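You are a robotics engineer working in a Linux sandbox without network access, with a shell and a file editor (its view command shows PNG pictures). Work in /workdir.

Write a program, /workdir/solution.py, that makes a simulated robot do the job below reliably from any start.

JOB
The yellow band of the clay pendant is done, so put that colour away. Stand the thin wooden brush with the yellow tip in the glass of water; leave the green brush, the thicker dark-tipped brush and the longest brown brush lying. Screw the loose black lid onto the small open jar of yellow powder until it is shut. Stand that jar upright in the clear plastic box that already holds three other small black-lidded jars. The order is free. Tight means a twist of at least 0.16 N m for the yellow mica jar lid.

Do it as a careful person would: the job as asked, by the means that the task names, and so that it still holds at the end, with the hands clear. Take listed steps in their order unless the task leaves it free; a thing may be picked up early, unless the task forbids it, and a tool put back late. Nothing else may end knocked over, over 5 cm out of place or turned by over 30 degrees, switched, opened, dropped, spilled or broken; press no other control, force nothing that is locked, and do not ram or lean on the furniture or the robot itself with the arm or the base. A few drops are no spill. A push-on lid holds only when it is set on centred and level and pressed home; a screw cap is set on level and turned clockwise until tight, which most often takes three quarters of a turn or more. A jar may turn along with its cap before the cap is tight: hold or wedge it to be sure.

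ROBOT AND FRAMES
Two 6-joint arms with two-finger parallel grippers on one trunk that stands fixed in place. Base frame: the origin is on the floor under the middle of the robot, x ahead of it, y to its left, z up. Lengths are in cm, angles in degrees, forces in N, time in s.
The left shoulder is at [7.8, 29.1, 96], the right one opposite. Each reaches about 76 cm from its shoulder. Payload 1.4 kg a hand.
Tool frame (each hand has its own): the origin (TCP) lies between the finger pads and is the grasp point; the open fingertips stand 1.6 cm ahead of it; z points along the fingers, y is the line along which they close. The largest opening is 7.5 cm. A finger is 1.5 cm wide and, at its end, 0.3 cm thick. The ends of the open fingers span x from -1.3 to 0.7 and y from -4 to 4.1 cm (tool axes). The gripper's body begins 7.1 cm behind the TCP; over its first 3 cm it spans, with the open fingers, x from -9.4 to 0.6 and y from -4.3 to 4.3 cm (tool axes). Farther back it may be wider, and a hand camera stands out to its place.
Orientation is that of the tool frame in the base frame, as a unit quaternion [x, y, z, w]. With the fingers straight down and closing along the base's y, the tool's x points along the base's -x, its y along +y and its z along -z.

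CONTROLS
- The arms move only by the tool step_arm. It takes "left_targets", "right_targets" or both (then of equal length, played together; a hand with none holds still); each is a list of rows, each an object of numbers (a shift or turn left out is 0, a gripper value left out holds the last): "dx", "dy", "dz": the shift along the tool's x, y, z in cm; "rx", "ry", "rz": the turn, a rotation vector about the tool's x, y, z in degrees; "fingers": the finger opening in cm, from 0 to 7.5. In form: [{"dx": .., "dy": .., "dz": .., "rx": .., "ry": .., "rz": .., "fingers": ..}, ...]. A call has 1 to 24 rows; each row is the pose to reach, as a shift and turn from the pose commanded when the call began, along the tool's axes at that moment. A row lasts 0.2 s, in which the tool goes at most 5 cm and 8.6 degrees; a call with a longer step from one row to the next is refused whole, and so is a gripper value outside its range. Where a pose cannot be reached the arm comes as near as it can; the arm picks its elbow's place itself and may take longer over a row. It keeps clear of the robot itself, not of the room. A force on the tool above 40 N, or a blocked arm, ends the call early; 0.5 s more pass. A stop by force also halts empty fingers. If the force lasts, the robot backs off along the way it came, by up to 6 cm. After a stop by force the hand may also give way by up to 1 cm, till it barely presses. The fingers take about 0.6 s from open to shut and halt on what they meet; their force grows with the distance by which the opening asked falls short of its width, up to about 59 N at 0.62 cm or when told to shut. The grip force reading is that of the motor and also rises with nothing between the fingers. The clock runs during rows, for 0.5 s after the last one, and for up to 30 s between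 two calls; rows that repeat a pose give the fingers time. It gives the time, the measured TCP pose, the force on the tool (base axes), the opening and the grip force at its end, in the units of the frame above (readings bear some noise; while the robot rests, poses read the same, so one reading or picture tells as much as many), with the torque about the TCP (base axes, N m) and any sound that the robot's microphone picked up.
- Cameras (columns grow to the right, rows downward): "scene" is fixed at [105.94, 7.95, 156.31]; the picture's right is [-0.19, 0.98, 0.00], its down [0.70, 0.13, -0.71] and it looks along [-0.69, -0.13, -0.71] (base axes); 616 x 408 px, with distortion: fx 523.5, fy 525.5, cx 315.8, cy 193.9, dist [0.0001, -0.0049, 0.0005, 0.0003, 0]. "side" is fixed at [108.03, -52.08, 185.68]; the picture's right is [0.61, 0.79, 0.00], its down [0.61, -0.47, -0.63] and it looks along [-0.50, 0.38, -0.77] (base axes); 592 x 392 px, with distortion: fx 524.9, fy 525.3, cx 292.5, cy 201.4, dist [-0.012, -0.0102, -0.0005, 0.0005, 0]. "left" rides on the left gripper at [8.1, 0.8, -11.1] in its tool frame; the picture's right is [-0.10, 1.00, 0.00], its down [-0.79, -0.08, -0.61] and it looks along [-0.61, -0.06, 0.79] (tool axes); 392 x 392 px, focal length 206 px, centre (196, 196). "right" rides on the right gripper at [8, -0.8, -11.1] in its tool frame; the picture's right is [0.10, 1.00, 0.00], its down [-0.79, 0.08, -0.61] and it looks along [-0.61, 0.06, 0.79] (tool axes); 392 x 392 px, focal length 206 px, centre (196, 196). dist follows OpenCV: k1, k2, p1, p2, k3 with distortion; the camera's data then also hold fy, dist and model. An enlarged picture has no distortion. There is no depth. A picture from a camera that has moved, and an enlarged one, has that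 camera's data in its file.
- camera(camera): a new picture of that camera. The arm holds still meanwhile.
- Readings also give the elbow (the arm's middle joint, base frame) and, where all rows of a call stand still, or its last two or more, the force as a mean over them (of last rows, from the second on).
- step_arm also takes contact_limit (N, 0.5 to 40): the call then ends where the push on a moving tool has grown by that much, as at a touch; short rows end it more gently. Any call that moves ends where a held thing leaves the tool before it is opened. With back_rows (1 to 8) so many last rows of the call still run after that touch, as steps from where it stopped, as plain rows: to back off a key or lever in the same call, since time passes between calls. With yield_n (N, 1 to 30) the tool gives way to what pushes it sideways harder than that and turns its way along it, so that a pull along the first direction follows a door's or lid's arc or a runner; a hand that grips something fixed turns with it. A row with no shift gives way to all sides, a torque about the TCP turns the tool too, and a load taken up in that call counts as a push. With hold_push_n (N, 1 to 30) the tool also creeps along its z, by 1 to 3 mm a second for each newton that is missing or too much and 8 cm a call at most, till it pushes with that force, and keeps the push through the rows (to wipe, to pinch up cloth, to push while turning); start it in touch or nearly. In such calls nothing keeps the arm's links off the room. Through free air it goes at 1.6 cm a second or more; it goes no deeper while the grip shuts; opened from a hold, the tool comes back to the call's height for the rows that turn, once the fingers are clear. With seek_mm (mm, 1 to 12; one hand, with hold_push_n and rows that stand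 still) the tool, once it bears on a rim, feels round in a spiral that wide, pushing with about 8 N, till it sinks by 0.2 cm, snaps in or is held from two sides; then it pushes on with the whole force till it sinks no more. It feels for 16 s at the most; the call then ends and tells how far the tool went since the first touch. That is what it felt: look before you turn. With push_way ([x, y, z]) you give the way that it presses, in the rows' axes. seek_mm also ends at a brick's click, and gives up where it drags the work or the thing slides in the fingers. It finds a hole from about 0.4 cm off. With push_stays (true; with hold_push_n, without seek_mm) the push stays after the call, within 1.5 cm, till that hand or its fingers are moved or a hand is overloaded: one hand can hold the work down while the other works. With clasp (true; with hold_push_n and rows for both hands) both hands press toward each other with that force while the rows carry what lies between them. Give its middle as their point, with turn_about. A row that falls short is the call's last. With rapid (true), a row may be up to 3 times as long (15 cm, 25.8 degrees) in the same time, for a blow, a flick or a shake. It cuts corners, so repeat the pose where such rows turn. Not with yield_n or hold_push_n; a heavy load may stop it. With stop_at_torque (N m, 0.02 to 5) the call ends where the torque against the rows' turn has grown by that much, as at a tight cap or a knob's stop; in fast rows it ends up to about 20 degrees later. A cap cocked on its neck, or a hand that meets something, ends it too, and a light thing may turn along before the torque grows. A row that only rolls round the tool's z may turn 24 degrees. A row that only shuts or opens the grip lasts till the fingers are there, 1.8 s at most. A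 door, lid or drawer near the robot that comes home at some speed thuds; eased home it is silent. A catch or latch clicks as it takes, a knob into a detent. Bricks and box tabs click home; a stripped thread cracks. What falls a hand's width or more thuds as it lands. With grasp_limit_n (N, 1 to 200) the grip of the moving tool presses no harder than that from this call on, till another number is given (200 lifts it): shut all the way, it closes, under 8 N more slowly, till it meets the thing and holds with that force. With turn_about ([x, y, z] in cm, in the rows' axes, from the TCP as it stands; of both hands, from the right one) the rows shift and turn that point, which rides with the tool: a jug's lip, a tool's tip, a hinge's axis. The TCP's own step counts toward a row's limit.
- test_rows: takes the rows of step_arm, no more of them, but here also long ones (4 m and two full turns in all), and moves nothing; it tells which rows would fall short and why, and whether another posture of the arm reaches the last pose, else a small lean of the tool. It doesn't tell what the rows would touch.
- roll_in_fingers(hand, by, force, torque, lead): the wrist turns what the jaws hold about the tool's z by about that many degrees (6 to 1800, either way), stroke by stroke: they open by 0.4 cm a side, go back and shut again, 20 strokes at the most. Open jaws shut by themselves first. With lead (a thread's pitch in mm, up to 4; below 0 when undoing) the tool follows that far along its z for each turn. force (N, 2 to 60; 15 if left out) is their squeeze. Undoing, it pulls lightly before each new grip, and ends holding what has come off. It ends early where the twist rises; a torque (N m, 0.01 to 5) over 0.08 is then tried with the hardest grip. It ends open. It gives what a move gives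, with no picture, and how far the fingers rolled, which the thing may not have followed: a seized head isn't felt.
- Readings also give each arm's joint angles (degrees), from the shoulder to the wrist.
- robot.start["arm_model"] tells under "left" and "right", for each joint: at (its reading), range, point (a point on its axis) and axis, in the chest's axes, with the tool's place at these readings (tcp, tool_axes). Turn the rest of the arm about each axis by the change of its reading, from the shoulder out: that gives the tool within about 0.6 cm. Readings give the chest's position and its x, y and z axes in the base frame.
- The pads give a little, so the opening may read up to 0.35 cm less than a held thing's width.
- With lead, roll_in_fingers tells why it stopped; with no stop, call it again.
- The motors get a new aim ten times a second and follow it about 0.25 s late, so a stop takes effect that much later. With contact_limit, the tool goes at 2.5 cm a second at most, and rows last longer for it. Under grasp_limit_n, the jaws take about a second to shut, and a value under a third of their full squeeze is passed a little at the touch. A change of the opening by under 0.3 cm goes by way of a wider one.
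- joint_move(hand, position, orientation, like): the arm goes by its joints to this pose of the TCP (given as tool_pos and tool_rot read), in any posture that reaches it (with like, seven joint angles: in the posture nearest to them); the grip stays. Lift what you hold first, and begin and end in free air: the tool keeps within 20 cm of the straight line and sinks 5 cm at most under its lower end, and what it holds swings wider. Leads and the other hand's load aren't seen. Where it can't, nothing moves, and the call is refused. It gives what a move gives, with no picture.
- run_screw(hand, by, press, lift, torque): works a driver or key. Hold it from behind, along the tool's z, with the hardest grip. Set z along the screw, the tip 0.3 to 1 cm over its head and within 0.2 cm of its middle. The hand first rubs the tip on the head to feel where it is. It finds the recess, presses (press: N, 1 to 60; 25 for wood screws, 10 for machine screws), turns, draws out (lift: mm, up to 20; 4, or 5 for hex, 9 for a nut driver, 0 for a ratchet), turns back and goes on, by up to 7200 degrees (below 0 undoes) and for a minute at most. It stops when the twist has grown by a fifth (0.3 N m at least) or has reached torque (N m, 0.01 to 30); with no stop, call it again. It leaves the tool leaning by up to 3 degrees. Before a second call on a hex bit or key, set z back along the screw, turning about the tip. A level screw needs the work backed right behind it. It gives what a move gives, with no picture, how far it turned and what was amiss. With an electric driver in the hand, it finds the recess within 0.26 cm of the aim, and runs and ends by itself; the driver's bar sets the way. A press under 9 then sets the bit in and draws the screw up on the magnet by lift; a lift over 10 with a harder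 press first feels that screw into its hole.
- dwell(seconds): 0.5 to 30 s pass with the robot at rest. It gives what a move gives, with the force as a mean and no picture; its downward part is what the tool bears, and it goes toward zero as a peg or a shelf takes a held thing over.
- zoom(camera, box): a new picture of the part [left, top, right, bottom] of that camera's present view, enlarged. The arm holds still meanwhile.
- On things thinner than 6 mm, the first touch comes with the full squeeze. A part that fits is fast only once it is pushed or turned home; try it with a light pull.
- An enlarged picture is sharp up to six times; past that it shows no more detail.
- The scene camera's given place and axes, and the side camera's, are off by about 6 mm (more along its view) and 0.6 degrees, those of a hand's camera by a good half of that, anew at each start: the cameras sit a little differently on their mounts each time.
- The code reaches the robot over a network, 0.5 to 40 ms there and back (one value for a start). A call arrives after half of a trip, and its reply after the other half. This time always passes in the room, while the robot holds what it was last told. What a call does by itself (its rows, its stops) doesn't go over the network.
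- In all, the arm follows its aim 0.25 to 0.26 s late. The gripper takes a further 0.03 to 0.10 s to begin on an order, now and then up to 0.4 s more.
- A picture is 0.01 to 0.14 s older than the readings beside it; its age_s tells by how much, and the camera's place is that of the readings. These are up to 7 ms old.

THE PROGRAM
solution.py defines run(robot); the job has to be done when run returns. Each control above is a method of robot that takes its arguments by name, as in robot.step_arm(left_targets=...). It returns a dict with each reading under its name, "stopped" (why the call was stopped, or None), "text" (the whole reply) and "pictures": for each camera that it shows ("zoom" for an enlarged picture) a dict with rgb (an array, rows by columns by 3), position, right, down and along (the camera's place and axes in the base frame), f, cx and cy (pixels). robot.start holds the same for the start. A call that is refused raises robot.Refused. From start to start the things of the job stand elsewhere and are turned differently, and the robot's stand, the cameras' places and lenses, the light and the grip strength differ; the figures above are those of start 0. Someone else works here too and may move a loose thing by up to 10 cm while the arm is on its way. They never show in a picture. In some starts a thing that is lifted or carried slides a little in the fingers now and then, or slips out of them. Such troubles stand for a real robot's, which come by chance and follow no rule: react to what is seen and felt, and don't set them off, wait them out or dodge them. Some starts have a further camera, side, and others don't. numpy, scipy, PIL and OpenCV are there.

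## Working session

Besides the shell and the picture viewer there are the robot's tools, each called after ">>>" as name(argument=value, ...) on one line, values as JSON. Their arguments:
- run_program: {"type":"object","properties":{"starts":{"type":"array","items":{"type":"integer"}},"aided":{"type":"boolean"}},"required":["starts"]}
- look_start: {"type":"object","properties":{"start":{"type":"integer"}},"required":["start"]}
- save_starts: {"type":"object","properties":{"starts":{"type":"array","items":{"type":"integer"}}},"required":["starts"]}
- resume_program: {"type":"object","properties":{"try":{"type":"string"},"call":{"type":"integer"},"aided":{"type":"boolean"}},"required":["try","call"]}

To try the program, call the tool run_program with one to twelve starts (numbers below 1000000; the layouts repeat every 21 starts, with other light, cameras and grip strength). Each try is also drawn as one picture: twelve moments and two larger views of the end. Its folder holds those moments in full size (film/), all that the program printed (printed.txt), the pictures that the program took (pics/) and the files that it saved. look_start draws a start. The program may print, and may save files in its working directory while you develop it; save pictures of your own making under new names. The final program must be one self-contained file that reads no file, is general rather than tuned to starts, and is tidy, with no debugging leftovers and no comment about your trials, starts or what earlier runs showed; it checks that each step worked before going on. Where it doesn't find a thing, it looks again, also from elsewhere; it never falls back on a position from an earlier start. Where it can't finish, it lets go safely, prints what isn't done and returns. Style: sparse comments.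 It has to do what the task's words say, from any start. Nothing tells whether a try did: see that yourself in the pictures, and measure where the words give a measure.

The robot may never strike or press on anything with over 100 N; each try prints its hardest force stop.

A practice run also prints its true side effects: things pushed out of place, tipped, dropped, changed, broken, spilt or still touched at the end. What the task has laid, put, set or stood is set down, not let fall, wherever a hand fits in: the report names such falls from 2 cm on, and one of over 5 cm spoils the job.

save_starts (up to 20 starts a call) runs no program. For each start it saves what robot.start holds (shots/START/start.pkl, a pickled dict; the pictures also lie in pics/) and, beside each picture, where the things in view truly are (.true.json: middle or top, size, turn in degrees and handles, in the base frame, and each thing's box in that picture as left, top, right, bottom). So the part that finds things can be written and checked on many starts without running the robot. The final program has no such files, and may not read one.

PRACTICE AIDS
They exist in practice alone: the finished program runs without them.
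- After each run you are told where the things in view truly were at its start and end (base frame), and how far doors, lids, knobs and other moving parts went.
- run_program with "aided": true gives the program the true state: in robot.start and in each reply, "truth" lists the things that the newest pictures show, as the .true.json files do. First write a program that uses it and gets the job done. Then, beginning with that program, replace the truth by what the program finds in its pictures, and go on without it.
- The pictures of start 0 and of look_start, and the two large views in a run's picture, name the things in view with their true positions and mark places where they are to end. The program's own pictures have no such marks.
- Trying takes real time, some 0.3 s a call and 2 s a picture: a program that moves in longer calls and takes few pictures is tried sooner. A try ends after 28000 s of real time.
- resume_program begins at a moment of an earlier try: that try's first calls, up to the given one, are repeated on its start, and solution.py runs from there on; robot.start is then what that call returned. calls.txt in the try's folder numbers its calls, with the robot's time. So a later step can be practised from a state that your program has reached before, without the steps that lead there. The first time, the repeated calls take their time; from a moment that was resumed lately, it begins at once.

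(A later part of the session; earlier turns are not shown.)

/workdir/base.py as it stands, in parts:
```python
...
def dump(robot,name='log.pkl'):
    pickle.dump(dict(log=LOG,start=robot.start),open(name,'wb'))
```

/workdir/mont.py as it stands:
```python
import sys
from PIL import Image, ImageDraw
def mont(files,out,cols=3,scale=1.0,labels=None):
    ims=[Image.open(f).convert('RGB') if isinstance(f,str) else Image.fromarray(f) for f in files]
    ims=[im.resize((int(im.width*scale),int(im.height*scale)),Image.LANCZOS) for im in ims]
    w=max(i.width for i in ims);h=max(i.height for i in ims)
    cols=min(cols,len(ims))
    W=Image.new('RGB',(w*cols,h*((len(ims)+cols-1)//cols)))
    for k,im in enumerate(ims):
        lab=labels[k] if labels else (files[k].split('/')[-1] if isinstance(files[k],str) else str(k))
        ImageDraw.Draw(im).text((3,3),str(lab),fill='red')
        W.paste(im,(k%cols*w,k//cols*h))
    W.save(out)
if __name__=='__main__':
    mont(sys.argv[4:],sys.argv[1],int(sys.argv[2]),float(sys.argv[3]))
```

>>> run_program(starts=[0], aided=true)

```text
start 0: the program ran to its end; ended at 24 s after 28 calls; force stops 0; side effects: none; picture: runs/004_start0/film.png
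truly, at the start (base frame, cm): round paint brush middle [36.2, 16.5, 80.4], turned 92.0 degrees; water cup top [39.5, 3.1, 80.7], turned -90.0 degrees; yellow mica jar middle [46.1, 15.5, 81.8], turned 161.0 degrees; clear pigment box top [63.9, -15.6, 80.1], turned -116.0 degrees; short paint brush middle [39.2, 14.5, 80.4], turned -79.0 degrees; brush water glass middle [39.5, 3.2, 83.9], turned -90.0 degrees; order form middle [37.1, -23.2, 80.0], its own corners [[30.6, -9.0, 80.1], [29.6, -36.9, 80.0], [43.6, -37.4, 80.0], [44.6, -9.5, 80.0]], 100% lying open; thin paint brush middle [42.4, 16.7, 80.4], turned -69.0 degrees; yellow mica jar lid middle [43.0, 9.0, 80.8], turned -90.0 degrees; long paint brush middle [44.9, -0.8, 80.5], turned -7.0 degrees; clay scrap middle [49.0, -24.4, 84.6], turned 168.0 degrees; clear plastic bag middle [48.8, -24.3, 84.5]; packing slip middle [47.4, -19.8, 80.0], its own corners [[42.7, -8.7, 80.0], [38.9, -28.3, 80.0], [52.1, -30.9, 80.0], [55.9, -11.3, 80.0]], 100% lying open; clay scrap middle [48.8, -24.6, 83.9], turned -124.0 degrees; paper scrap middle [43.7, 26.5, 80.3], its own corners [[37.3, 29.0, 80.7], [43.1, 19.7, 81.3], [50.2, 23.9, 80.8], [44.3, 33.4, 80.4]], 100% lying open; clay scrap middle [49.2, -24.3, 83.2], turned -170.0 degrees
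truly, at the end (base frame, cm): round paint brush middle [36.2, 16.5, 80.4], turned 92.0 degrees; water cup top [39.5, 3.1, 80.7], turned -90.0 degrees; yellow mica jar middle [46.1, 15.5, 81.8], turned 161.0 degrees; clear pigment box top [63.9, -15.6, 80.1], turned -116.0 degrees; brush water glass middle [39.5, 3.2, 83.9], turned -90.0 degrees; yellow mica jar lid middle [43.0, 9.0, 80.8], turned -90.0 degrees; short paint brush middle [39.2, 14.5, 80.4], turned -79.0 degrees; thin paint brush middle [42.4, 16.7, 80.4], turned -69.0 degrees; glitter pot lid middle [47.9, 2.9, 80.9], turned -70.0 degrees; glitter pot middle [47.9, 2.9, 80.6], turned -70.0 degrees; bead pot lid middle [52.2, 11.6, 81.2], turned 67.0 degrees; long paint brush middle [44.9, -0.8, 80.5], turned -7.0 degrees; silicone mat middle [48.5, 17.3, 80.1], turned -90.0 degrees; bead pot middle [52.2, 11.6, 80.7], turned 67.0 degrees; green mica jar lid middle [55.0, 2.0, 83.0], turned 35.0 degrees; needle tool middle [51.8, 18.8, 80.5], turned -32.0 degrees
5 89.8 25.4]
 t=3.1 p [42.04 10.63 91.59] err [-1.96  0.63  0.59] rerr [-0.5 -0.6 -0.2] F [-3.7  0.4 -1. ] T [0.   0.   0.03] gap 7.51 0.0 q [25.5 40.9  0.  63.5 74.8 89.8 25.3]
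 t=4.2 p [46.57 10.89 90.96] err [-3.43  0.89 -0.04] rerr [ 0.3  1.  -0.1] F [-3.6  1.1  0. ] T [0.02 0.05 0.05] gap 7.51 0.0 q [23.  59.3  0.  32.  89.8 89.8 22.9]
 t=5.5 p [47.26 16.79 91.95] err [-2.74  0.79  0.95] rerr [-0.5 -1.8  0. ] F [-9.3  3.2 -1.8] T [-0.01 -0.03  0.02] gap 7.51 0.1 q [16.1 48.1  0.  50.  80.  90.  16.1]
 t=6.8 p [40.7  17.1  90.74] err [-3.3   1.1  -0.26] rerr [ 0.   0.3 -0.5] F [-4.8  2.1 -2.8] T [-0.04 -0.08 -0.04] gap 7.51 0.1 q [18.3 32.9  0.  78.7 68.7 89.9 17.9]
 t=8.2 p [40.91 10.87 91.39] err [-3.09  0.87  0.39] rerr [-0.5 -0.6 -0.5] F [-3.   2.7 -0.9] T [ 0.   -0.01 -0.05] gap 7.51 0.1 q [25.9 38.   0.  68.8 72.5 89.8 25.4]
 t=10.3 p [41.23 12.56 92.83] err [-2.77  0.56 -0.17] rerr [-0.1 -0.4 -0.8] F [ 2.9 -2.8  0.8] T [ 0.01 -0.01 -0.01] gap 7.51 0.0 q [20.7 32.   0.  75.2 72.4 90.  59.9]
 t=13.7 p [41.15 12.92 93.44] err [-2.85  0.92  0.44] rerr [-0.4 -0.8  0.6] F [-3.4  2.5 -0.9] T [-0.05 -0.06  0.02] gap 7.51 0.1 q [ 27.3  36.7   0.   66.2  76.2  90.  -12.1]
 t=15.8 p [41.12 12.94 92.85] err [-2.88  0.94 -0.15] rerr [-0.2 -0.   0.6] F [ 5.2 -2.1  0.9] T [0.04 0.   0.02] gap 7.51 0.1 q [ 30.8  33.5   0.   72.8  73.6  89.9 -48.7]
 t=19.2 p [41.08 12.7  92.94] err [-2.92  0.7  -0.06] rerr [-0.3 -0.3 -0.6] F [ 4.1 -1.9  1.3] T [ 0.02  0.03 -0.03] gap 7.51 0.0 q [23.7 36.6  0.  67.7 75.4 89.9 23.1]
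 t=20.1 p [41.2  12.67 94.71] err [-2.8   0.67 -0.29] rerr [ -0.7 -14.6   0. ] F [ 0.3 -1.7  2.2] T [0.06 0.05 0.06] gap 7.51 0.0 q [22.6 43.3  0.  53.5 87.8 87.3 22.3]
 t=22.3 p [40.4  13.21 92.85] err [-3.6   1.21 -2.15] rerr [  0.1 -11.3  -0.1] F [-1.4  0.5 -2.6] T [-0.01  0.1   0.  ] gap 7.51 0.1 q [ 29.7   8.9   0.  109.1  34.1 105.   25.8]
 t=23.8 p [40.56 10.93 95.13] err [-3.44  0.93 -0.87] rerr [  0.  -13.3  -0.3] F [-3.1  1.  -1. ] T [ 0.06  0.   -0.03] gap 7.51 0.0 q [28.6 25.   0.  79.6 63.7 96.3 27.7]
[{'name': 'round paint brush', 'centre': [36.2, 16.5, 80.4], 'size': [20.0, 0.6, 0.6], 'yaw': 92.0, 'tilt': 0, 'foot_top_z': [80.0, 80.7]}, {'name': 'water cup', 'top': [39.5, 3.1, 80.7], 'size': [4.1, 4.1], 'yaw': -90.0}]
[{'name': 'round paint brush', 'centre': [36.2, 16.5, 80.4], 'size': [20.0, 0.6, 0.6], 'yaw': 92.0, 'tilt': 0, 'foot_top_z': [80.0, 80.7]}, {'name': 'water cup', 'top': [39.5, 3.1, 80.7], 'size': [4.1, 4.1], 'yaw': -90.0}]
```

```bash
cd /workdir; head -4 runs/004_start0/printed.txt; cat runs/004_start0/calls.txt | head -8; ls runs/004_start0
```

```text
 t=1.8 p [41.98 10.65 96.83] err [-2.02  0.65  0.83] rerr [-0.5 -0.3 -0.1] F [-0.2 -1.3  2. ] T [-0.01  0.09  0.07] gap 7.51 0.1 q [25.5 43.   0.  48.  88.5 89.8 25.4]
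 t=3.1 p [42.04 10.63 91.59] err [-1.96  0.63  0.59] rerr [-0.5 -0.6 -0.2] F [-3.7  0.4 -1. ] T [0.   0.   0.03] gap 7.51 0.0 q [25.5 40.9  0.  63.5 74.8 89.8 25.3]
 t=4.2 p [46.57 10.89 90.96] err [-3.43  0.89 -0.04] rerr [ 0.3  1.  -0.1] F [-3.6  1.1  0. ] T [0.02 0.05 0.05] gap 7.51 0.0 q [23.  59.3  0.  32.  89.8 89.8 22.9]
 t=5.5 p [47.26 16.79 91.95] err [-2.74  0.79  0.95] rerr [-0.5 -1.8  0. ] F [-9.3  3.2 -1.8] T [-0.01 -0.03  0.02] gap 7.51 0.1 q [16.1 48.1  0.  50.  80.  90.  16.1]
1 0.0 s camera
2 1.8 s step_arm
3 1.8 s camera
4 3.1 s step_arm
5 3.1 s camera
6 4.2 s step_arm
7 4.2 s camera
8 5.5 s step_arm
calls.txt
film
film.png
log.pkl
pics
printed.txt
solution.py
```

```bash
cd /workdir; cat > sfm.py <<'E'
import pickle,numpy as np,cv2,sys,itertools
from scipy.spatial.transform import Rotation as Rot
from scipy.optimize import least_squares
from scipy.sparse import lil_matrix
np.set_printoptions(suppress=True,linewidth=200,precision=2)
def camR(p):
    M=np.array([p['right'],p['down'],p['along']]).T
    u,_,v=np.linalg.svd(M); return u@v
def feats(pic,mask=None):
    g=cv2.cvtColor(pic['rgb'],cv2.COLOR_RGB2GRAY); g=cv2.resize(g,None,fx=2,fy=2,interpolation=cv2.INTER_CUBIC)
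    m=None if mask is None else cv2.resize(mask,None,fx=2,fy=2,interpolation=cv2.INTER_NEAREST)
    k,d=cv2.SIFT_create(contrastThreshold=0.015).detectAndCompute(g,m)
    uv=(np.array([x.pt for x in k])-0.25+0.5)/2
    d=np.sqrt(d/d.sum(1,keepdims=True))
    return (uv-[pic['cx'],pic['cy']])/pic['f'],d
def solve(pics,masks):
    F=[feats(p,m) for p,m in zip(pics,masks)]
    Rs=[camR(p) for p in pics];Cs=[np.array(p['position']) for p in pics]
    par={}
    def find(a):
        while par.setdefault(a,a)!=a: a=par[a]
        return a
    bf=cv2.BFMatcher()
    for i,j in itertools.combinations(range(len(pics)),2):
        m=[a for a,b in bf.knnMatch(F[i][1],F[j][1],k=2) if a.distance<0.7*b.distance]
        if len(m)<15: continue
        a=F[i][0][[x.queryIdx for x in m]];b=F[j][0][[x.trainIdx for x in m]]
        E,inl=cv2.findEssentialMat(a,b,np.eye(3),cv2.RANSAC,0.999,0.7/206)
        if inl is None or inl.sum()<12: continue
        for x,ok in zip(m,inl[:,0]):
            if ok: par[find((i,x.queryIdx))]=find((j,x.trainIdx))
    tr={}
    for a in list(par): tr.setdefault(find(a),[]).append(a)
    X=[];obs=[]
    for t in tr.values():
        if len(t)<3 or len({a for a,_ in t})<len(t): continue
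        A=np.zeros((3,3));b=np.zeros(3);ds=[]
        for i,k in t:
            d=Rs[i]@np.append(F[i][0][k],1);d/=np.linalg.norm(d);P=np.eye(3)-np.outer(d,d);A+=P;b+=P@Cs[i];ds.append(d)
        if np.linalg.eigvalsh(A)[0]<0.01: continue
        x=np.linalg.solve(A,b)
        if not 74<x[2]<90: continue
        for i,k in t: obs.append((i,len(X),*F[i][0][k]))
        X.append(x)
    X=np.array(X);obs=np.array(obs);ci=obs[:,0].astype(int);pi=obs[:,1].astype(int);n=len(pics)
    Rs=np.array(Rs);Cs=np.array(Cs)
    w=np.zeros((n,3));t=np.zeros((n,3))
    for it in range(40):
        R=Rot.from_rotvec(w).as_matrix()@Rs;C=Cs+t
        v=X[pi]-C[ci];xc=np.einsum('nji,nj->ni',R[ci],v)
        r=(xc[:,:2]/xc[:,2:]-obs[:,2:])*206
        J=np.zeros((len(r),2,3));J[:,0,0]=J[:,1,1]=1/xc[:,2];J[:,:,2]=-xc[:,:2]/xc[:,2:]**2;J*=206
        JX=J@R[ci].transpose(0,2,1)
        S=np.zeros((len(r),3,3));S[:,0,1]=-v[:,2];S[:,0,2]=v[:,1];S[:,1,0]=v[:,2];S[:,1,2]=-v[:,0];S[:,2,0]=-v[:,1];S[:,2,1]=v[:,0]
        Jc=np.concatenate([JX@S,-JX],2)
        s=max(0.4,8*0.7**it);W=1/(1+(r**2).sum(1)/s**2)/0.3**2
        U=np.zeros((n,6,6));np.add.at(U,ci,W[:,None,None]*Jc.transpose(0,2,1)@Jc)
        V=np.zeros((len(X),3,3));np.add.at(V,pi,W[:,None,None]*JX.transpose(0,2,1)@JX);V+=np.eye(3)*1e-2
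        B=np.zeros((len(X),n,6,3));np.add.at(B,(pi,ci),W[:,None,None]*Jc.transpose(0,2,1)@JX);B=B.reshape(len(X),n*6,3)
        gc=np.zeros((n,6));np.add.at(gc,ci,W[:,None]*np.einsum('nij,ni->nj',Jc,r))
        gx=np.zeros((len(X),3));np.add.at(gx,pi,W[:,None]*np.einsum('nij,ni->nj',JX,r))
        pw=np.array([1/0.07**2]*3+[1/1.**2]*3);U+=np.diag(pw);gc+=np.hstack([w,t])*pw
        Vi=np.linalg.inv(V);BV=B@Vi
        H=-np.einsum('pik,pjk->ij',BV,B)
        for i in range(n):H[i*6:i*6+6,i*6:i*6+6]+=U[i]
        g=gc.ravel()-np.einsum('pik,pk->i',BV,gx)
        dc=-np.linalg.solve(H,g);dx=-np.einsum('pij,pj->pi',Vi,gx+np.einsum('pik,i->pk',B,dc))
        dc=dc.reshape(n,6);w=(Rot.from_rotvec(dc[:,:3])*Rot.from_rotvec(w)).as_rotvec();t+=dc[:,3:];X+=dx
    print('pts',len(X),'obs',len(obs),'median res',np.median(np.hypot(*r.T)),'per cam',np.bincount(ci))
    return Rot.from_rotvec(w).as_matrix()@Rs,Cs+t,X,obs
if __name__=='__main__':
    D=pickle.load(open(sys.argv[1],'rb'));L=D['log']
    pics=[l['pic'] for l in L]
    st=np.array([p['rgb'].max(2) for p in pics]).astype(float)
    mask=np.full((392,392),255,np.uint8);cv2.fillPoly(mask,[np.array([[140,165],[155,165],[155,285],[200,285],[200,262],[245,262],[240,158],[262,158],[370,270],[330,392],[60,392],[45,270]])],0)
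    R,C,X,obs=solve(pics,[mask]*len(pics))
    pickle.dump((R,C,X,obs),open('tmp/sfm.pkl','wb'))
    from mont import mont
    ims=[]
    for i in (1,2,7,9):
        im=cv2.resize(pics[i]['rgb'],None,fx=2,fy=2,interpolation=cv2.INTER_CUBIC)
        for o in obs[obs[:,0]==i]:
            cv2.circle(im,tuple(((o[2:]*pics[i]['f']+196)*2).astype(int)),2,(255,0,255),-1)
        ims.append(im)
    mont(ims,'tmp/a.png',2)
    for i,l in enumerate(L):
        R0=camR(l['pic']);dR=R[i]@R0.T
        tcp=C[i]+dR@(l['p']-l['pic']['position'])
        print(i,'rot err',Rot.from_matrix(dR).as_rotvec(degrees=True),'tcp err',tcp-l['p'],l['q'])
E
python3 sfm.py runs/004_start0/log.pkl
```

```text
pts 553 obs 2688 median res 0.19854108262577946 per cam [ 75 298 288 200 156 116 271  93 121  56 293 293 142 286]
0 rot err [ 0.   -0.6   0.16] tcp err [1.59 0.02 1.18] [25.8  6.7  0.  93.2 80.3 89.7 25.3]
1 rot err [-1.58 -3.26 -0.02] tcp err [ 1.19 -0.91  0.66] [25.5 43.   0.  48.  88.5 89.8 25.4]
2 rot err [ 0.12 -0.32 -0.03] tcp err [-0.42  0.14 -0.37] [25.5 40.9  0.  63.5 74.8 89.8 25.3]
3 rot err [-1.34 -4.39 -0.04] tcp err [ 1.37 -1.03  1.09] [23.  59.3  0.  32.  89.8 89.8 22.9]
4 rot err [ 1.18 -1.11 -0.07] tcp err [-0.2   0.2  -0.64] [16.1 48.1  0.  50.  80.  90.  16.1]
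5 rot err [2.11 1.07 0.19] tcp err [-0.9   1.05 -0.6 ] [18.3 32.9  0.  78.7 68.7 89.9 17.9]
6 rot err [ 0.12 -0.37  0.21] tcp err [-0.3   0.31 -0.23] [25.9 38.   0.  68.8 72.5 89.8 25.4]
7 rot err [ 0.71 -0.93 -0.14] tcp err [0.33 0.24 0.06] [20.7 32.   0.  75.2 72.4 90.  59.9]
8 rot err [ 0.08 -0.24  0.35] tcp err [-0.19  0.06 -0.27] [ 27.3  36.7   0.   66.2  76.2  90.  -12.1]
9 rot err [-0.27 -0.07  0.38] tcp err [-0.41  0.12 -0.07] [ 30.8  33.5   0.   72.8  73.6  89.9 -48.7]
10 rot err [ 0.4  -0.55 -0.11] tcp err [ 0.03  0.09 -0.19] [23.7 36.6  0.  67.7 75.4 89.9 23.1]
11 rot err [ 0.77 -0.99 -0.02] tcp err [ 0.13  0.07 -0.55] [22.6 43.3  0.  53.5 87.8 87.3 22.3]
12 rot err [-2.04  0.29 -0.61] tcp err [-0.09 -0.02  1.42] [ 29.7   8.9   0.  109.1  34.1 105.   25.8]
13 rot err [-1.06 -0.15 -0.26] tcp err [ 0.15 -0.32  0.34] [28.6 25.   0.  79.6 63.7 96.3 27.7]
```

View /workdir/tmp/a.png

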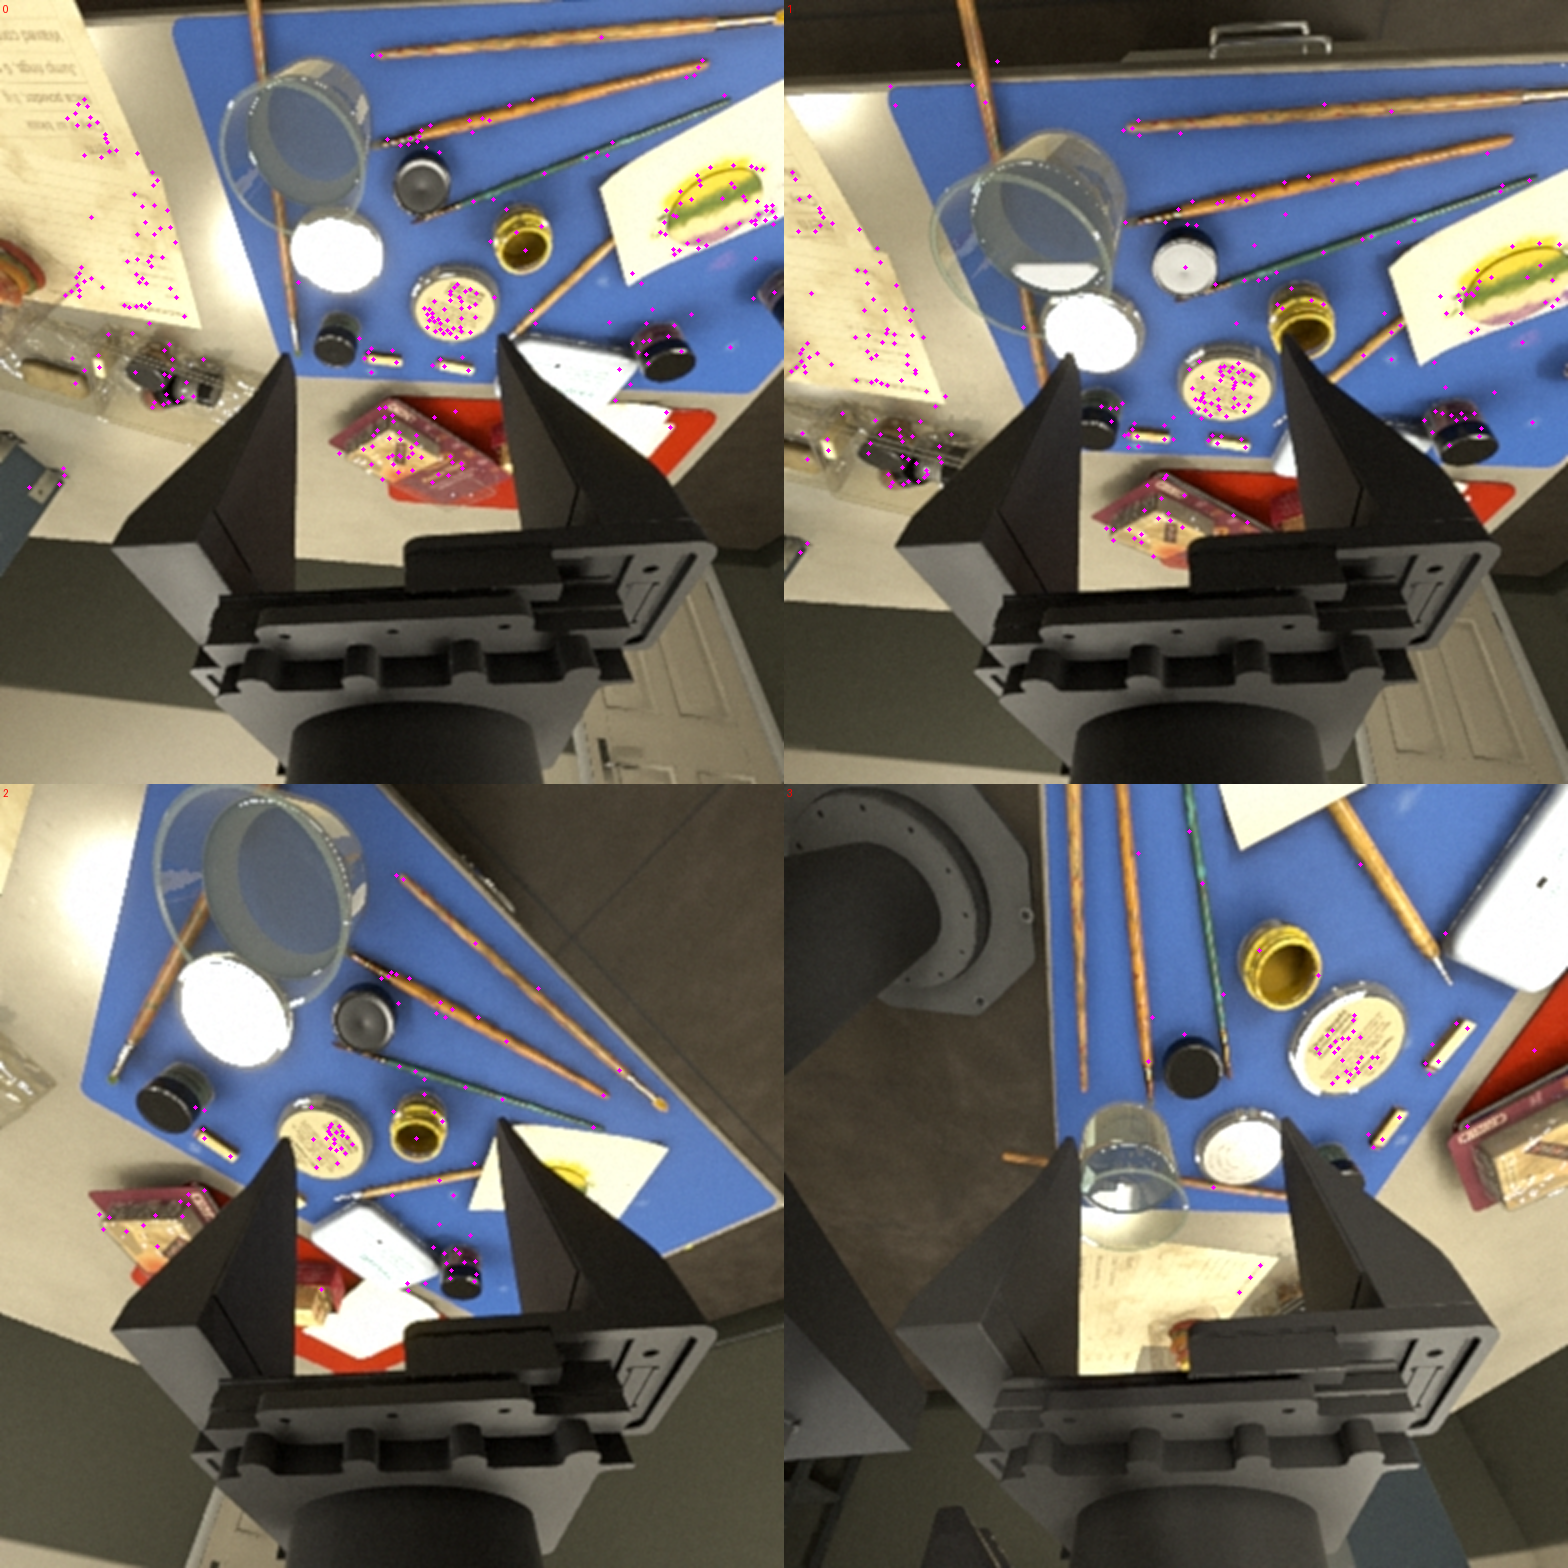

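```bash
cd /workdir; cat > base.py <<'E'
import time, pickle, numpy as np, cv2
from scipy.spatial.transform import Rotation as Rot
np.set_printoptions(suppress=True,linewidth=220,precision=2)
DOWN=np.array([[-1.,0,0],[0,1,0],[0,0,-1]])
def Rz(a): return Rot.from_euler('z',a,degrees=True).as_matrix()
def Ry(a): return Rot.from_euler('y',a,degrees=True).as_matrix()
def Rx(a): return Rot.from_euler('x',a,degrees=True).as_matrix()
def rv(R): return Rot.from_matrix(R).as_rotvec(degrees=True)
def mat(v): return Rot.from_rotvec(v,degrees=True).as_matrix()
def ortho(M):
    u,_,v=np.linalg.svd(M); return u@v
class Kin:
    def __init__(s,start,side):
        m=start['arm_model'][side]; k=[0,1,3,4,5,6]; s.k=k
        o=np.array(start['chest position'])
        s.at=np.array(m['at'])[k]; s.lim=np.array(m['range'])[k]; s.pt=np.array(m['point'])[k]+o
        s.ax=np.array(m['axis'])[k]; s.ax/=np.linalg.norm(s.ax,axis=1)[:,None]
        s.p0=np.array(m['tcp'])+o; s.R0=ortho(np.array(m['tool_axes']).T)
    def fk(s,q,jac=False):
        R=np.eye(3);t=np.zeros(3);A=[];P=[]
        for a,c,d in zip(s.ax,s.pt,np.radians(q-s.at)):
            A.append(R@a);P.append(R@c+t)
            M=cv2.Rodrigues(a*d)[0]; t=R@(c-M@c)+t; R=R@M
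        p=R@s.p0+t; R=R@s.R0
        if not jac: return p,R
        A=np.array(A);P=np.array(P)
        return p,R,np.vstack([np.cross(A,p-P).T*np.pi/180,A.T]),P
    def ik(s,p,R,q=None):
        q=(s.at if q is None else q).astype(float).copy()
        for _ in range(60):
            pp,RR,J,_=s.fk(q,True); e=np.r_[p-pp,rv(R@RR.T)]
            if np.abs(e).max()<1e-3: break
            W=np.array([1,1,1,.4,.4,.4]);J=J*W[:,None]
            d=np.linalg.solve(J.T@J+1e-4*np.eye(6),J.T@(e*W)); q+=d*min(1,20/np.abs(d).max())
        return q,(np.min(np.minimum(q-s.lim[:,0],s.lim[:,1]-q)) if np.abs(e).max()<0.02 else -99)
LOG=[]
class Arm:
    def __init__(s,robot,side):
        s.robot,s.side=robot,side
        s.kin=Kin(robot.start if 'arm_model' in robot.start else START,side)
        s.take(robot.start)
        s.cp,s.cR=s.p.copy(),s.R.copy()
    def take(s,r):
        s.r=r
        s.p=np.array(r[s.side+'_tool_pos'],float); s.R=Rot.from_quat(r[s.side+'_tool_rot']).as_matrix()
        s.q=np.array(r[s.side+'_joint angles'])[s.kin.k]; s.F=np.array(r[s.side+'_force']); s.T=np.array(r[s.side+'_wrist_torque'])
        s.gap=r[s.side+'_finger_gap']; s.gf=r[s.side+'_grip_force']
    def send(s,poses,fingers=None,**kw):
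        rows=[]
        for p,R in poses:
            d=s.cR.T@(p-s.cp); w=rv(s.cR.T@R)
            row=dict(zip(['dx','dy','dz','rx','ry','rz'],map(float,[*d,*w])))
            if fingers is not None: row['fingers']=float(fingers)
            rows.append(row)
        r=s.robot.step_arm(**{s.side+'_targets':rows},**kw)
        s.take(r)
        s.cp,s.cR=poses[-1][0].copy(),poses[-1][1].copy()
        if r['stopped']: print('STOP',r['stopped'])
        return r
    def go(s,p=None,R=None,fingers=None,v=3.,w=7.,hold=0,**kw):
        p=s.cp if p is None else np.array(p,float); R=s.cR if R is None else R
        p0,R0=s.cp.copy(),s.cR.copy(); a=rv(R0.T@R)
        n=int(max(1,np.ceil(np.linalg.norm(p-p0)/v),np.ceil(np.linalg.norm(a)/w)))
        P=[(p0+(p-p0)*k/n,R0@mat(a*k/n)) for k in range(1,n+1)]+[(p,R)]*hold
        q=s.q
        for pp,RR in P[:n]:
            q,m=s.kin.ik(pp,RR,q)
            if m<1: print('LIMIT',pp,q,m)
        for i in range(0,len(P),20):
            r=s.send(P[i:i+20],fingers,**kw)
            if r['stopped']: break
        return r
    def show(s,tag=''):
        print(tag,'t=%.1f'%s.r['time_s'],'p',s.p,'err',np.round(s.p-s.cp,2),'rerr',np.round(rv(s.R@s.cR.T),1),'F',s.F,'T',s.T,'gap',s.gap,s.gf,'q',s.q)
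    def snap(s,box=None,tag=''):
        r=s.robot.camera(camera=s.side) if box is None else s.robot.zoom(camera=s.side,box=box)
        pic=list(r['pictures'].values())[0]
        LOG.append(dict(tag=tag,side=s.side,pic=pic,truth=r.get('truth'),p=s.p,R=s.R,q=s.q,gap=s.gap,box=box,cp=s.cp,cR=s.cR,F=s.F,T=s.T))
        return pic
def camR(p): return ortho(np.array([p['right'],p['down'],p['along']]).T)
def project(pic,X):
    x=(np.array(X,float)-pic['position'])@camR(pic)
    return x[...,:2]/x[...,2:]*pic['f']+[pic['cx'],pic['cy']]
def zoom_at(robot,cam,X,half):
    pic=robot.start['pictures'][cam]; u=project(pic,X); h=half*pic['f']/np.linalg.norm(np.array(X)-pic['position'])
    H,W=pic['rgb'].shape[:2]
    box=[max(0,u[0]-h*1.5),max(0,u[1]-h),min(W,u[0]+h*1.5),min(H,u[1]+h)]
    return robot.zoom(camera=cam,box=[int(b) for b in box])
def dump(robot,name='log.pkl'):
    pickle.dump(dict(log=LOG,start=robot.start),open(name,'wb'))
E
python3 - <<'E'
import sys; sys.path.insert(0,'/workdir')
from base import *
D=pickle.load(open('/workdir/runs/004_start0/log.pkl','rb'))
K=Kin(D['start'],'left');KR=Kin(D['start'],'right')
for l in D['log'][:14:3]:
    p,R=K.fk(l['q'][K.k]); print(p-l['p'],rv(R@l['R'].T))
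print('right arm margins vs tilt')
for P in [(46.1,15.5,83),(46.1,15.5,90),(63.9,-15.6,83),(63.9,-15.6,90),(67,-14,83),(67,-14,90),(43,9,82)]:
    P=np.array(P,float);az=np.degrees(np.arctan2(P[1]+30,P[0]-6))
    print(P,[(t,round(KR.ik(P,Rz(az)@Ry(-t)@DOWN)[1])) for t in (0,10,20,25,30,35,40,45)], KR.ik(P,Rz(az)@Ry(-35)@DOWN)[0])
print('left')
for P in [(46.1,15.5,84),(46.1,15.5,90),(46.1,10.5,84),(46.1,10.5,90),(43,4,82),(43,4,88),(51,6,84)]:
    P=np.array(P,float);az=np.degrees(np.arctan2(P[1]-30,P[0]-6))
    print(P,[(y,round(K.ik(P,Rz(az+y)@DOWN)[1])) for y in (-110,-90,-60,-30,0,30,60,90,110)], K.ik(P,Rz(az)@DOWN)[0])
E
cat > exp2.py <<'E'
def run(robot):
    L=Arm(robot,'left')
    L.go((42,16,93),Rz(75)@DOWN,hold=2); L.show()
    zoom_at(robot,'scene',(42,18,100),12)
    zoom_at(robot,'side',(42,18,100),12)
    L.go((42,16,93),Rz(0)@DOWN,hold=2); L.show()
    zoom_at(robot,'side',(42,16,100),12)
    for g in (7.5,5,3.6,2,0):
        L.go(fingers=g,hold=4); L.show()
        L.snap([120,130,280,290])
    L.snap([170,145,235,210])
    L.go((40,18,100),Rz(0)@Ry(-80)@DOWN,fingers=4,hold=2); L.show()
    zoom_at(robot,'scene',(36,18,100),12)
    zoom_at(robot,'side',(36,18,100),14)
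    L.go((40,18,100),Rz(-60)@Ry(-80)@DOWN,fingers=4,hold=2); L.show()
    zoom_at(robot,'scene',(36,24,100),14)
    dump(robot)
E
cat base.py exp2.py > solution.py
```

```text
[-0.01 -0.01 -0.02] [ 0.05 -0.03 -0.15]
[-0.02 -0.03  0.02] [-0.09  0.06  0.02]
[-0.01  0.01  0.01] [-0.02  0.03 -0.04]
[-0.04 -0.04  0.01] [ 0.03 -0.02 -0.05]
[ 0.02 -0.03  0.  ] [-0.01 -0.06 -0.03]
right arm margins vs tilt
[46.1 15.5 83. ] [(0, -99), (10, -99), (20, -99), (25, -99), (30, 21), (35, 46), (40, 59), (45, 65)] [48.61 62.59 47.9  34.52 90.   -0.  ]
[46.1 15.5 90. ] [(0, -99), (10, -99), (20, -99), (25, -99), (30, -99), (35, 28), (40, 48), (45, 61)] [48.61 63.7  29.78 51.52 90.   -0.  ]
[ 63.9 -15.6  83. ] [(0, -99), (10, -99), (20, -99), (25, -99), (30, 36), (35, 53), (40, 64), (45, 67)] [13.97 59.12 54.57 31.32 90.    0.  ]
[ 63.9 -15.6  90. ] [(0, -99), (10, -99), (20, -99), (25, -99), (30, -99), (35, 39), (40, 54), (45, 66)] [13.97 57.94 40.84 46.22 90.    0.  ]
[ 67. -14.  83.] [(0, -99), (10, -99), (20, -99), (25, -99), (30, -99), (35, -99), (40, 43), (45, 57)] [14.7  79.77 13.77 51.34 90.    0.  ]
[ 67. -14.  90.] [(0, -99), (10, -99), (20, -99), (25, -99), (30, -99), (35, -99), (40, 24), (45, 47)] [14.7  76.48  5.34 62.78 90.    0.  ]
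[43.  9. 82.] [(0, -99), (10, -99), (20, 40), (25, 51), (30, 61), (35, 71), (40, 76), (45, 77)] [46.5  44.95 83.37 16.68 90.   -0.  ]
left
[46.1 15.5 84. ] [(-110, 14), (-90, 31), (-60, 27), (-30, 24), (0, 23), (30, 24), (60, 27), (90, 31), (110, 14)] [19.87 50.26 64.59 65.15 90.   -0.01]
[46.1 15.5 90. ] [(-110, 14), (-90, 19), (-60, 15), (-30, 12), (0, 10), (30, 12), (60, 15), (90, 19), (110, 14)] [19.87 48.71 53.67 77.61 90.   -0.01]
[46.1 10.5 84. ] [(-110, 13), (-90, 27), (-60, 23), (-30, 19), (0, 18), (30, 19), (60, 23), (90, 27), (110, 13)] [25.92 56.14 53.73 70.12 90.   -0.01]
[46.1 10.5 90. ] [(-110, 13), (-90, 15), (-60, 11), (-30, 6), (0, 4), (30, 6), (60, 11), (90, 15), (110, 13)] [25.92 56.51 39.38 84.11 90.   -0.01]
[43.  4. 82.] [(-110, 13), (-90, 30), (-60, 25), (-30, 21), (0, 20), (30, 21), (60, 25), (90, 30), (110, 13)] [35.08 59.12 52.68 68.2  90.   -0.02]
[43.  4. 88.] [(-110, 13), (-90, 18), (-60, 13), (-30, 9), (0, 7), (30, 9), (60, 14), (90, 18), (110, 13)] [35.08 58.49 40.2  81.3  90.   -0.02]
[51.  6. 84.] [(-110, 13), (-90, 9), (-60, -99), (-30, -99), (0, -99), (30, -99), (60, -99), (90, 9), (110, 13)] [28.06 72.07 24.24 83.01 90.   -0.01]
```

>>> run_program(starts=[0])

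```text
start 0: the program ran to its end; ended at 21 s after 21 calls; force stops 0; side effects: none; picture: runs/005_start0/film.png
truly, at the start (base frame, cm): round paint brush middle [36.2, 16.5, 80.4], turned 92.0 degrees; water cup top [39.5, 3.1, 80.7], turned -90.0 degrees; yellow mica jar middle [46.1, 15.5, 81.8], turned 161.0 degrees; clear pigment box top [63.9, -15.6, 80.1], turned -116.0 degrees; short paint brush middle [39.2, 14.5, 80.4], turned -79.0 degrees; brush water glass middle [39.5, 3.2, 83.9], turned -90.0 degrees; order form middle [37.1, -23.2, 80.0], its own corners [[30.6, -9.0, 80.1], [29.6, -36.9, 80.0], [43.6, -37.4, 80.0], [44.6, -9.5, 80.0]], 100% lying open; thin paint brush middle [42.4, 16.7, 80.4], turned -69.0 degrees; yellow mica jar lid middle [43.0, 9.0, 80.8], turned -90.0 degrees; long paint brush middle [44.9, -0.8, 80.5], turned -7.0 degrees; clay scrap middle [49.0, -24.4, 84.6], turned 168.0 degrees; clear plastic bag middle [48.8, -24.3, 84.5]; packing slip middle [47.4, -19.8, 80.0], its own corners [[42.7, -8.7, 80.0], [38.9, -28.3, 80.0], [52.1, -30.9, 80.0], [55.9, -11.3, 80.0]], 100% lying open; clay scrap middle [48.8, -24.6, 83.9], turned -124.0 degrees; paper scrap middle [43.7, 26.5, 80.3], its own corners [[37.3, 29.0, 80.7], [43.1, 19.7, 81.3], [50.2, 23.9, 80.8], [44.3, 33.4, 80.4]], 100% lying open; clay scrap middle [49.2, -24.3, 83.2], turned -170.0 degrees
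truly, at the end (base frame, cm): round paint brush middle [36.2, 16.5, 80.4], turned 92.0 degrees; water cup top [39.5, 3.1, 80.7], turned -90.0 degrees; yellow mica jar middle [46.1, 15.5, 81.8], turned 161.0 degrees; clear pigment box top [63.9, -15.6, 80.1], turned -116.0 degrees; short paint brush middle [39.2, 14.5, 80.4], turned -79.0 degrees; thin paint brush middle [42.4, 16.7, 80.4], turned -69.0 degrees; yellow mica jar lid middle [43.0, 9.0, 80.8], turned -90.0 degrees; order form middle [37.1, -23.2, 80.0], its own corners [[30.6, -9.0, 80.1], [29.6, -36.9, 80.0], [43.6, -37.4, 80.0], [44.6, -9.5, 80.0]], 100% lying open; brush water glass middle [39.5, 3.2, 83.9], turned -90.0 degrees; paper scrap middle [43.7, 26.5, 80.3], its own corners [[37.3, 29.0, 80.7], [43.1, 19.7, 81.3], [50.2, 23.9, 80.8], [44.3, 33.4, 80.4]], 100% lying open; silicone mat middle [48.5, 17.3, 80.1], turned -90.0 degrees; oval clay pendant middle [45.0, 27.3, 80.3], turned -60.0 degrees; needle tool middle [51.8, 18.8, 80.5], turned -32.0 degrees; bead pot lid middle [52.2, 11.6, 81.2], turned 67.0 degrees; long paint brush middle [44.9, -0.8, 80.5], turned -7.0 degrees; clay scrap middle [49.0, -24.4, 84.6], turned 168.0 degrees
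 t=3.1 p [41.81 15.89 93.14] err [-0.19 -0.11  0.14] rerr [-0.1  0.1 -0.5] F [-4.8  0.2 -1. ] T [-0.01 -0.01 -0.03] gap 7.51 0.1 q [14.9 25.2 84.7 70.2 89.9 89.4]
 t=6.3 p [41.92 16.15 93.18] err [-0.08  0.15  0.18] rerr [-0.2 -0.3  0.5] F [-4.4  1.3 -1.7] T [ 0.02 -0.01  0.02] gap 7.51 0.0 q [18.9 35.2 69.3 75.1 89.9 19.3]
 t=7.9 p [41.92 16.14 93.18] err [-0.08  0.14  0.18] rerr [-0.2 -0.3  0.5] F [-4.4  2.4 -1.1] T [0.01 0.   0.04] gap 7.51 0.0 q [18.9 35.2 69.3 75.1 89.9 19.3]
 t=9.6 p [41.98 16.1  93.25] err [-0.02  0.1   0.25] rerr [-0.1 -0.3  0.2] F [-5.7  1.8 -2. ] T [ 0.05 -0.04 -0.02] gap 5.0 0.1 q [19.  35.6 68.6 75.6 90.  19.2]
 t=11.3 p [42.02 16.07 93.23] err [0.02 0.07 0.23] rerr [-0.1 -0.5  0.1] F [-2.2  0.6  0.3] T [0.01 0.02 0.04] gap 3.59 0.1 q [19.  35.5 68.7 75.3 90.  19.1]
 t=13.1 p [42.01 16.09 93.23] err [0.01 0.09 0.23] rerr [-0.1 -0.3  0.2] F [-3.5  1.2 -1.5] T [-0.02 -0.01 -0.01] gap 2.0 0.2 q [19.  35.6 68.6 75.5 90.  19.2]
 t=14.8 p [42.03 16.06 93.21] err [0.03 0.06 0.21] rerr [-0.2 -0.5  0. ] F [-0.9  0.1 -0.4] T [0.01 0.01 0.03] gap 0.0 45.7 q [19.  35.5 68.7 75.3 90.  19. ]
 t=18.2 p [ 40.18  17.85 100.09] err [ 0.18 -0.15  0.09] rerr [-0.2  0.1 -0.1] F [ 3.5 -0.8 -1. ] T [-0.06 -0.01 -0.02] gap 4.0 0.0 q [ 33.  -20.8 152.4 -29.6 122.3   6.8]
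 t=21.0 p [39.78 17.92 99.9 ] err [-0.22 -0.08 -0.1 ] rerr [-0.1  0.2  0. ] F [-2.  -1.7 -1.7] T [-0.01  0.02  0.03] gap 4.0 0.0 q [ -3.1 -11.  143.4 -21.2  28.6 -18.7]
```

```bash
cd /workdir; P=runs/005_start0/pics; ls $P/*zoom.png | tr '\n' ' '; python3 mont.py tmp/a.png 3 1 $P/002_zoom.png $P/003_zoom.png $P/005_zoom.png $P/018_zoom.png $P/019_zoom.png $P/021_zoom.png;  python3 mont.py tmp/b.png 3 1.3 $P/007_zoom.png $P/009_zoom.png $P/011_zoom.png $P/013_zoom.png $P/015_zoom.png $P/016_zoom.png
```

```text
runs/005_start0/pics/002_zoom.png runs/005_start0/pics/003_zoom.png runs/005_start0/pics/006_zoom.png runs/005_start0/pics/008_zoom.png runs/005_start0/pics/010_zoom.png runs/005_start0/pics/013_zoom.png runs/005_start0/pics/015_zoom.png runs/005_start0/pics/017_zoom.png runs/005_start0/pics/018_zoom.png runs/005_start0/pics/021_zoom.png runs/005_start0/pics/022_zoom.png runs/005_start0/pics/024_zoom.png Traceback (most recent call last):
  File "/workdir/mont.py", line 15, in <module>
    mont(sys.argv[4:],sys.argv[1],int(sys.argv[2]),float(sys.argv[3]))
    ~~~~^^^^^^^^^^^^^^^^^^^^^^^^^^^^^^^^^^^^^^^^^^^^^^^^^^^^^^^^^^^^^^
  File "/workdir/mont.py", line 4, in mont
    ims=[Image.open(f).convert('RGB') if isinstance(f,str) else Image.fromarray(f) for f in files]
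         ~~~~~~~~~~^^^
    fp = builtins.open(filename, "rb")
FileNotFoundError: [Errno 2] No such file or directory: 'runs/005_start0/pics/005_zoom.png'
Traceback (most recent call last):
  File "/workdir/mont.py", line 15, in <module>
    mont(sys.argv[4:],sys.argv[1],int(sys.argv[2]),float(sys.argv[3]))
    ~~~~^^^^^^^^^^^^^^^^^^^^^^^^^^^^^^^^^^^^^^^^^^^^^^^^^^^^^^^^^^^^^^
  File "/workdir/mont.py", line 4, in mont
    ims=[Image.open(f).convert('RGB') if isinstance(f,str) else Image.fromarray(f) for f in files]
         ~~~~~~~~~~^^^
FileNotFoundError: [Errno 2] No such file or directory: 'runs/005_start0/pics/007_zoom.png'
```

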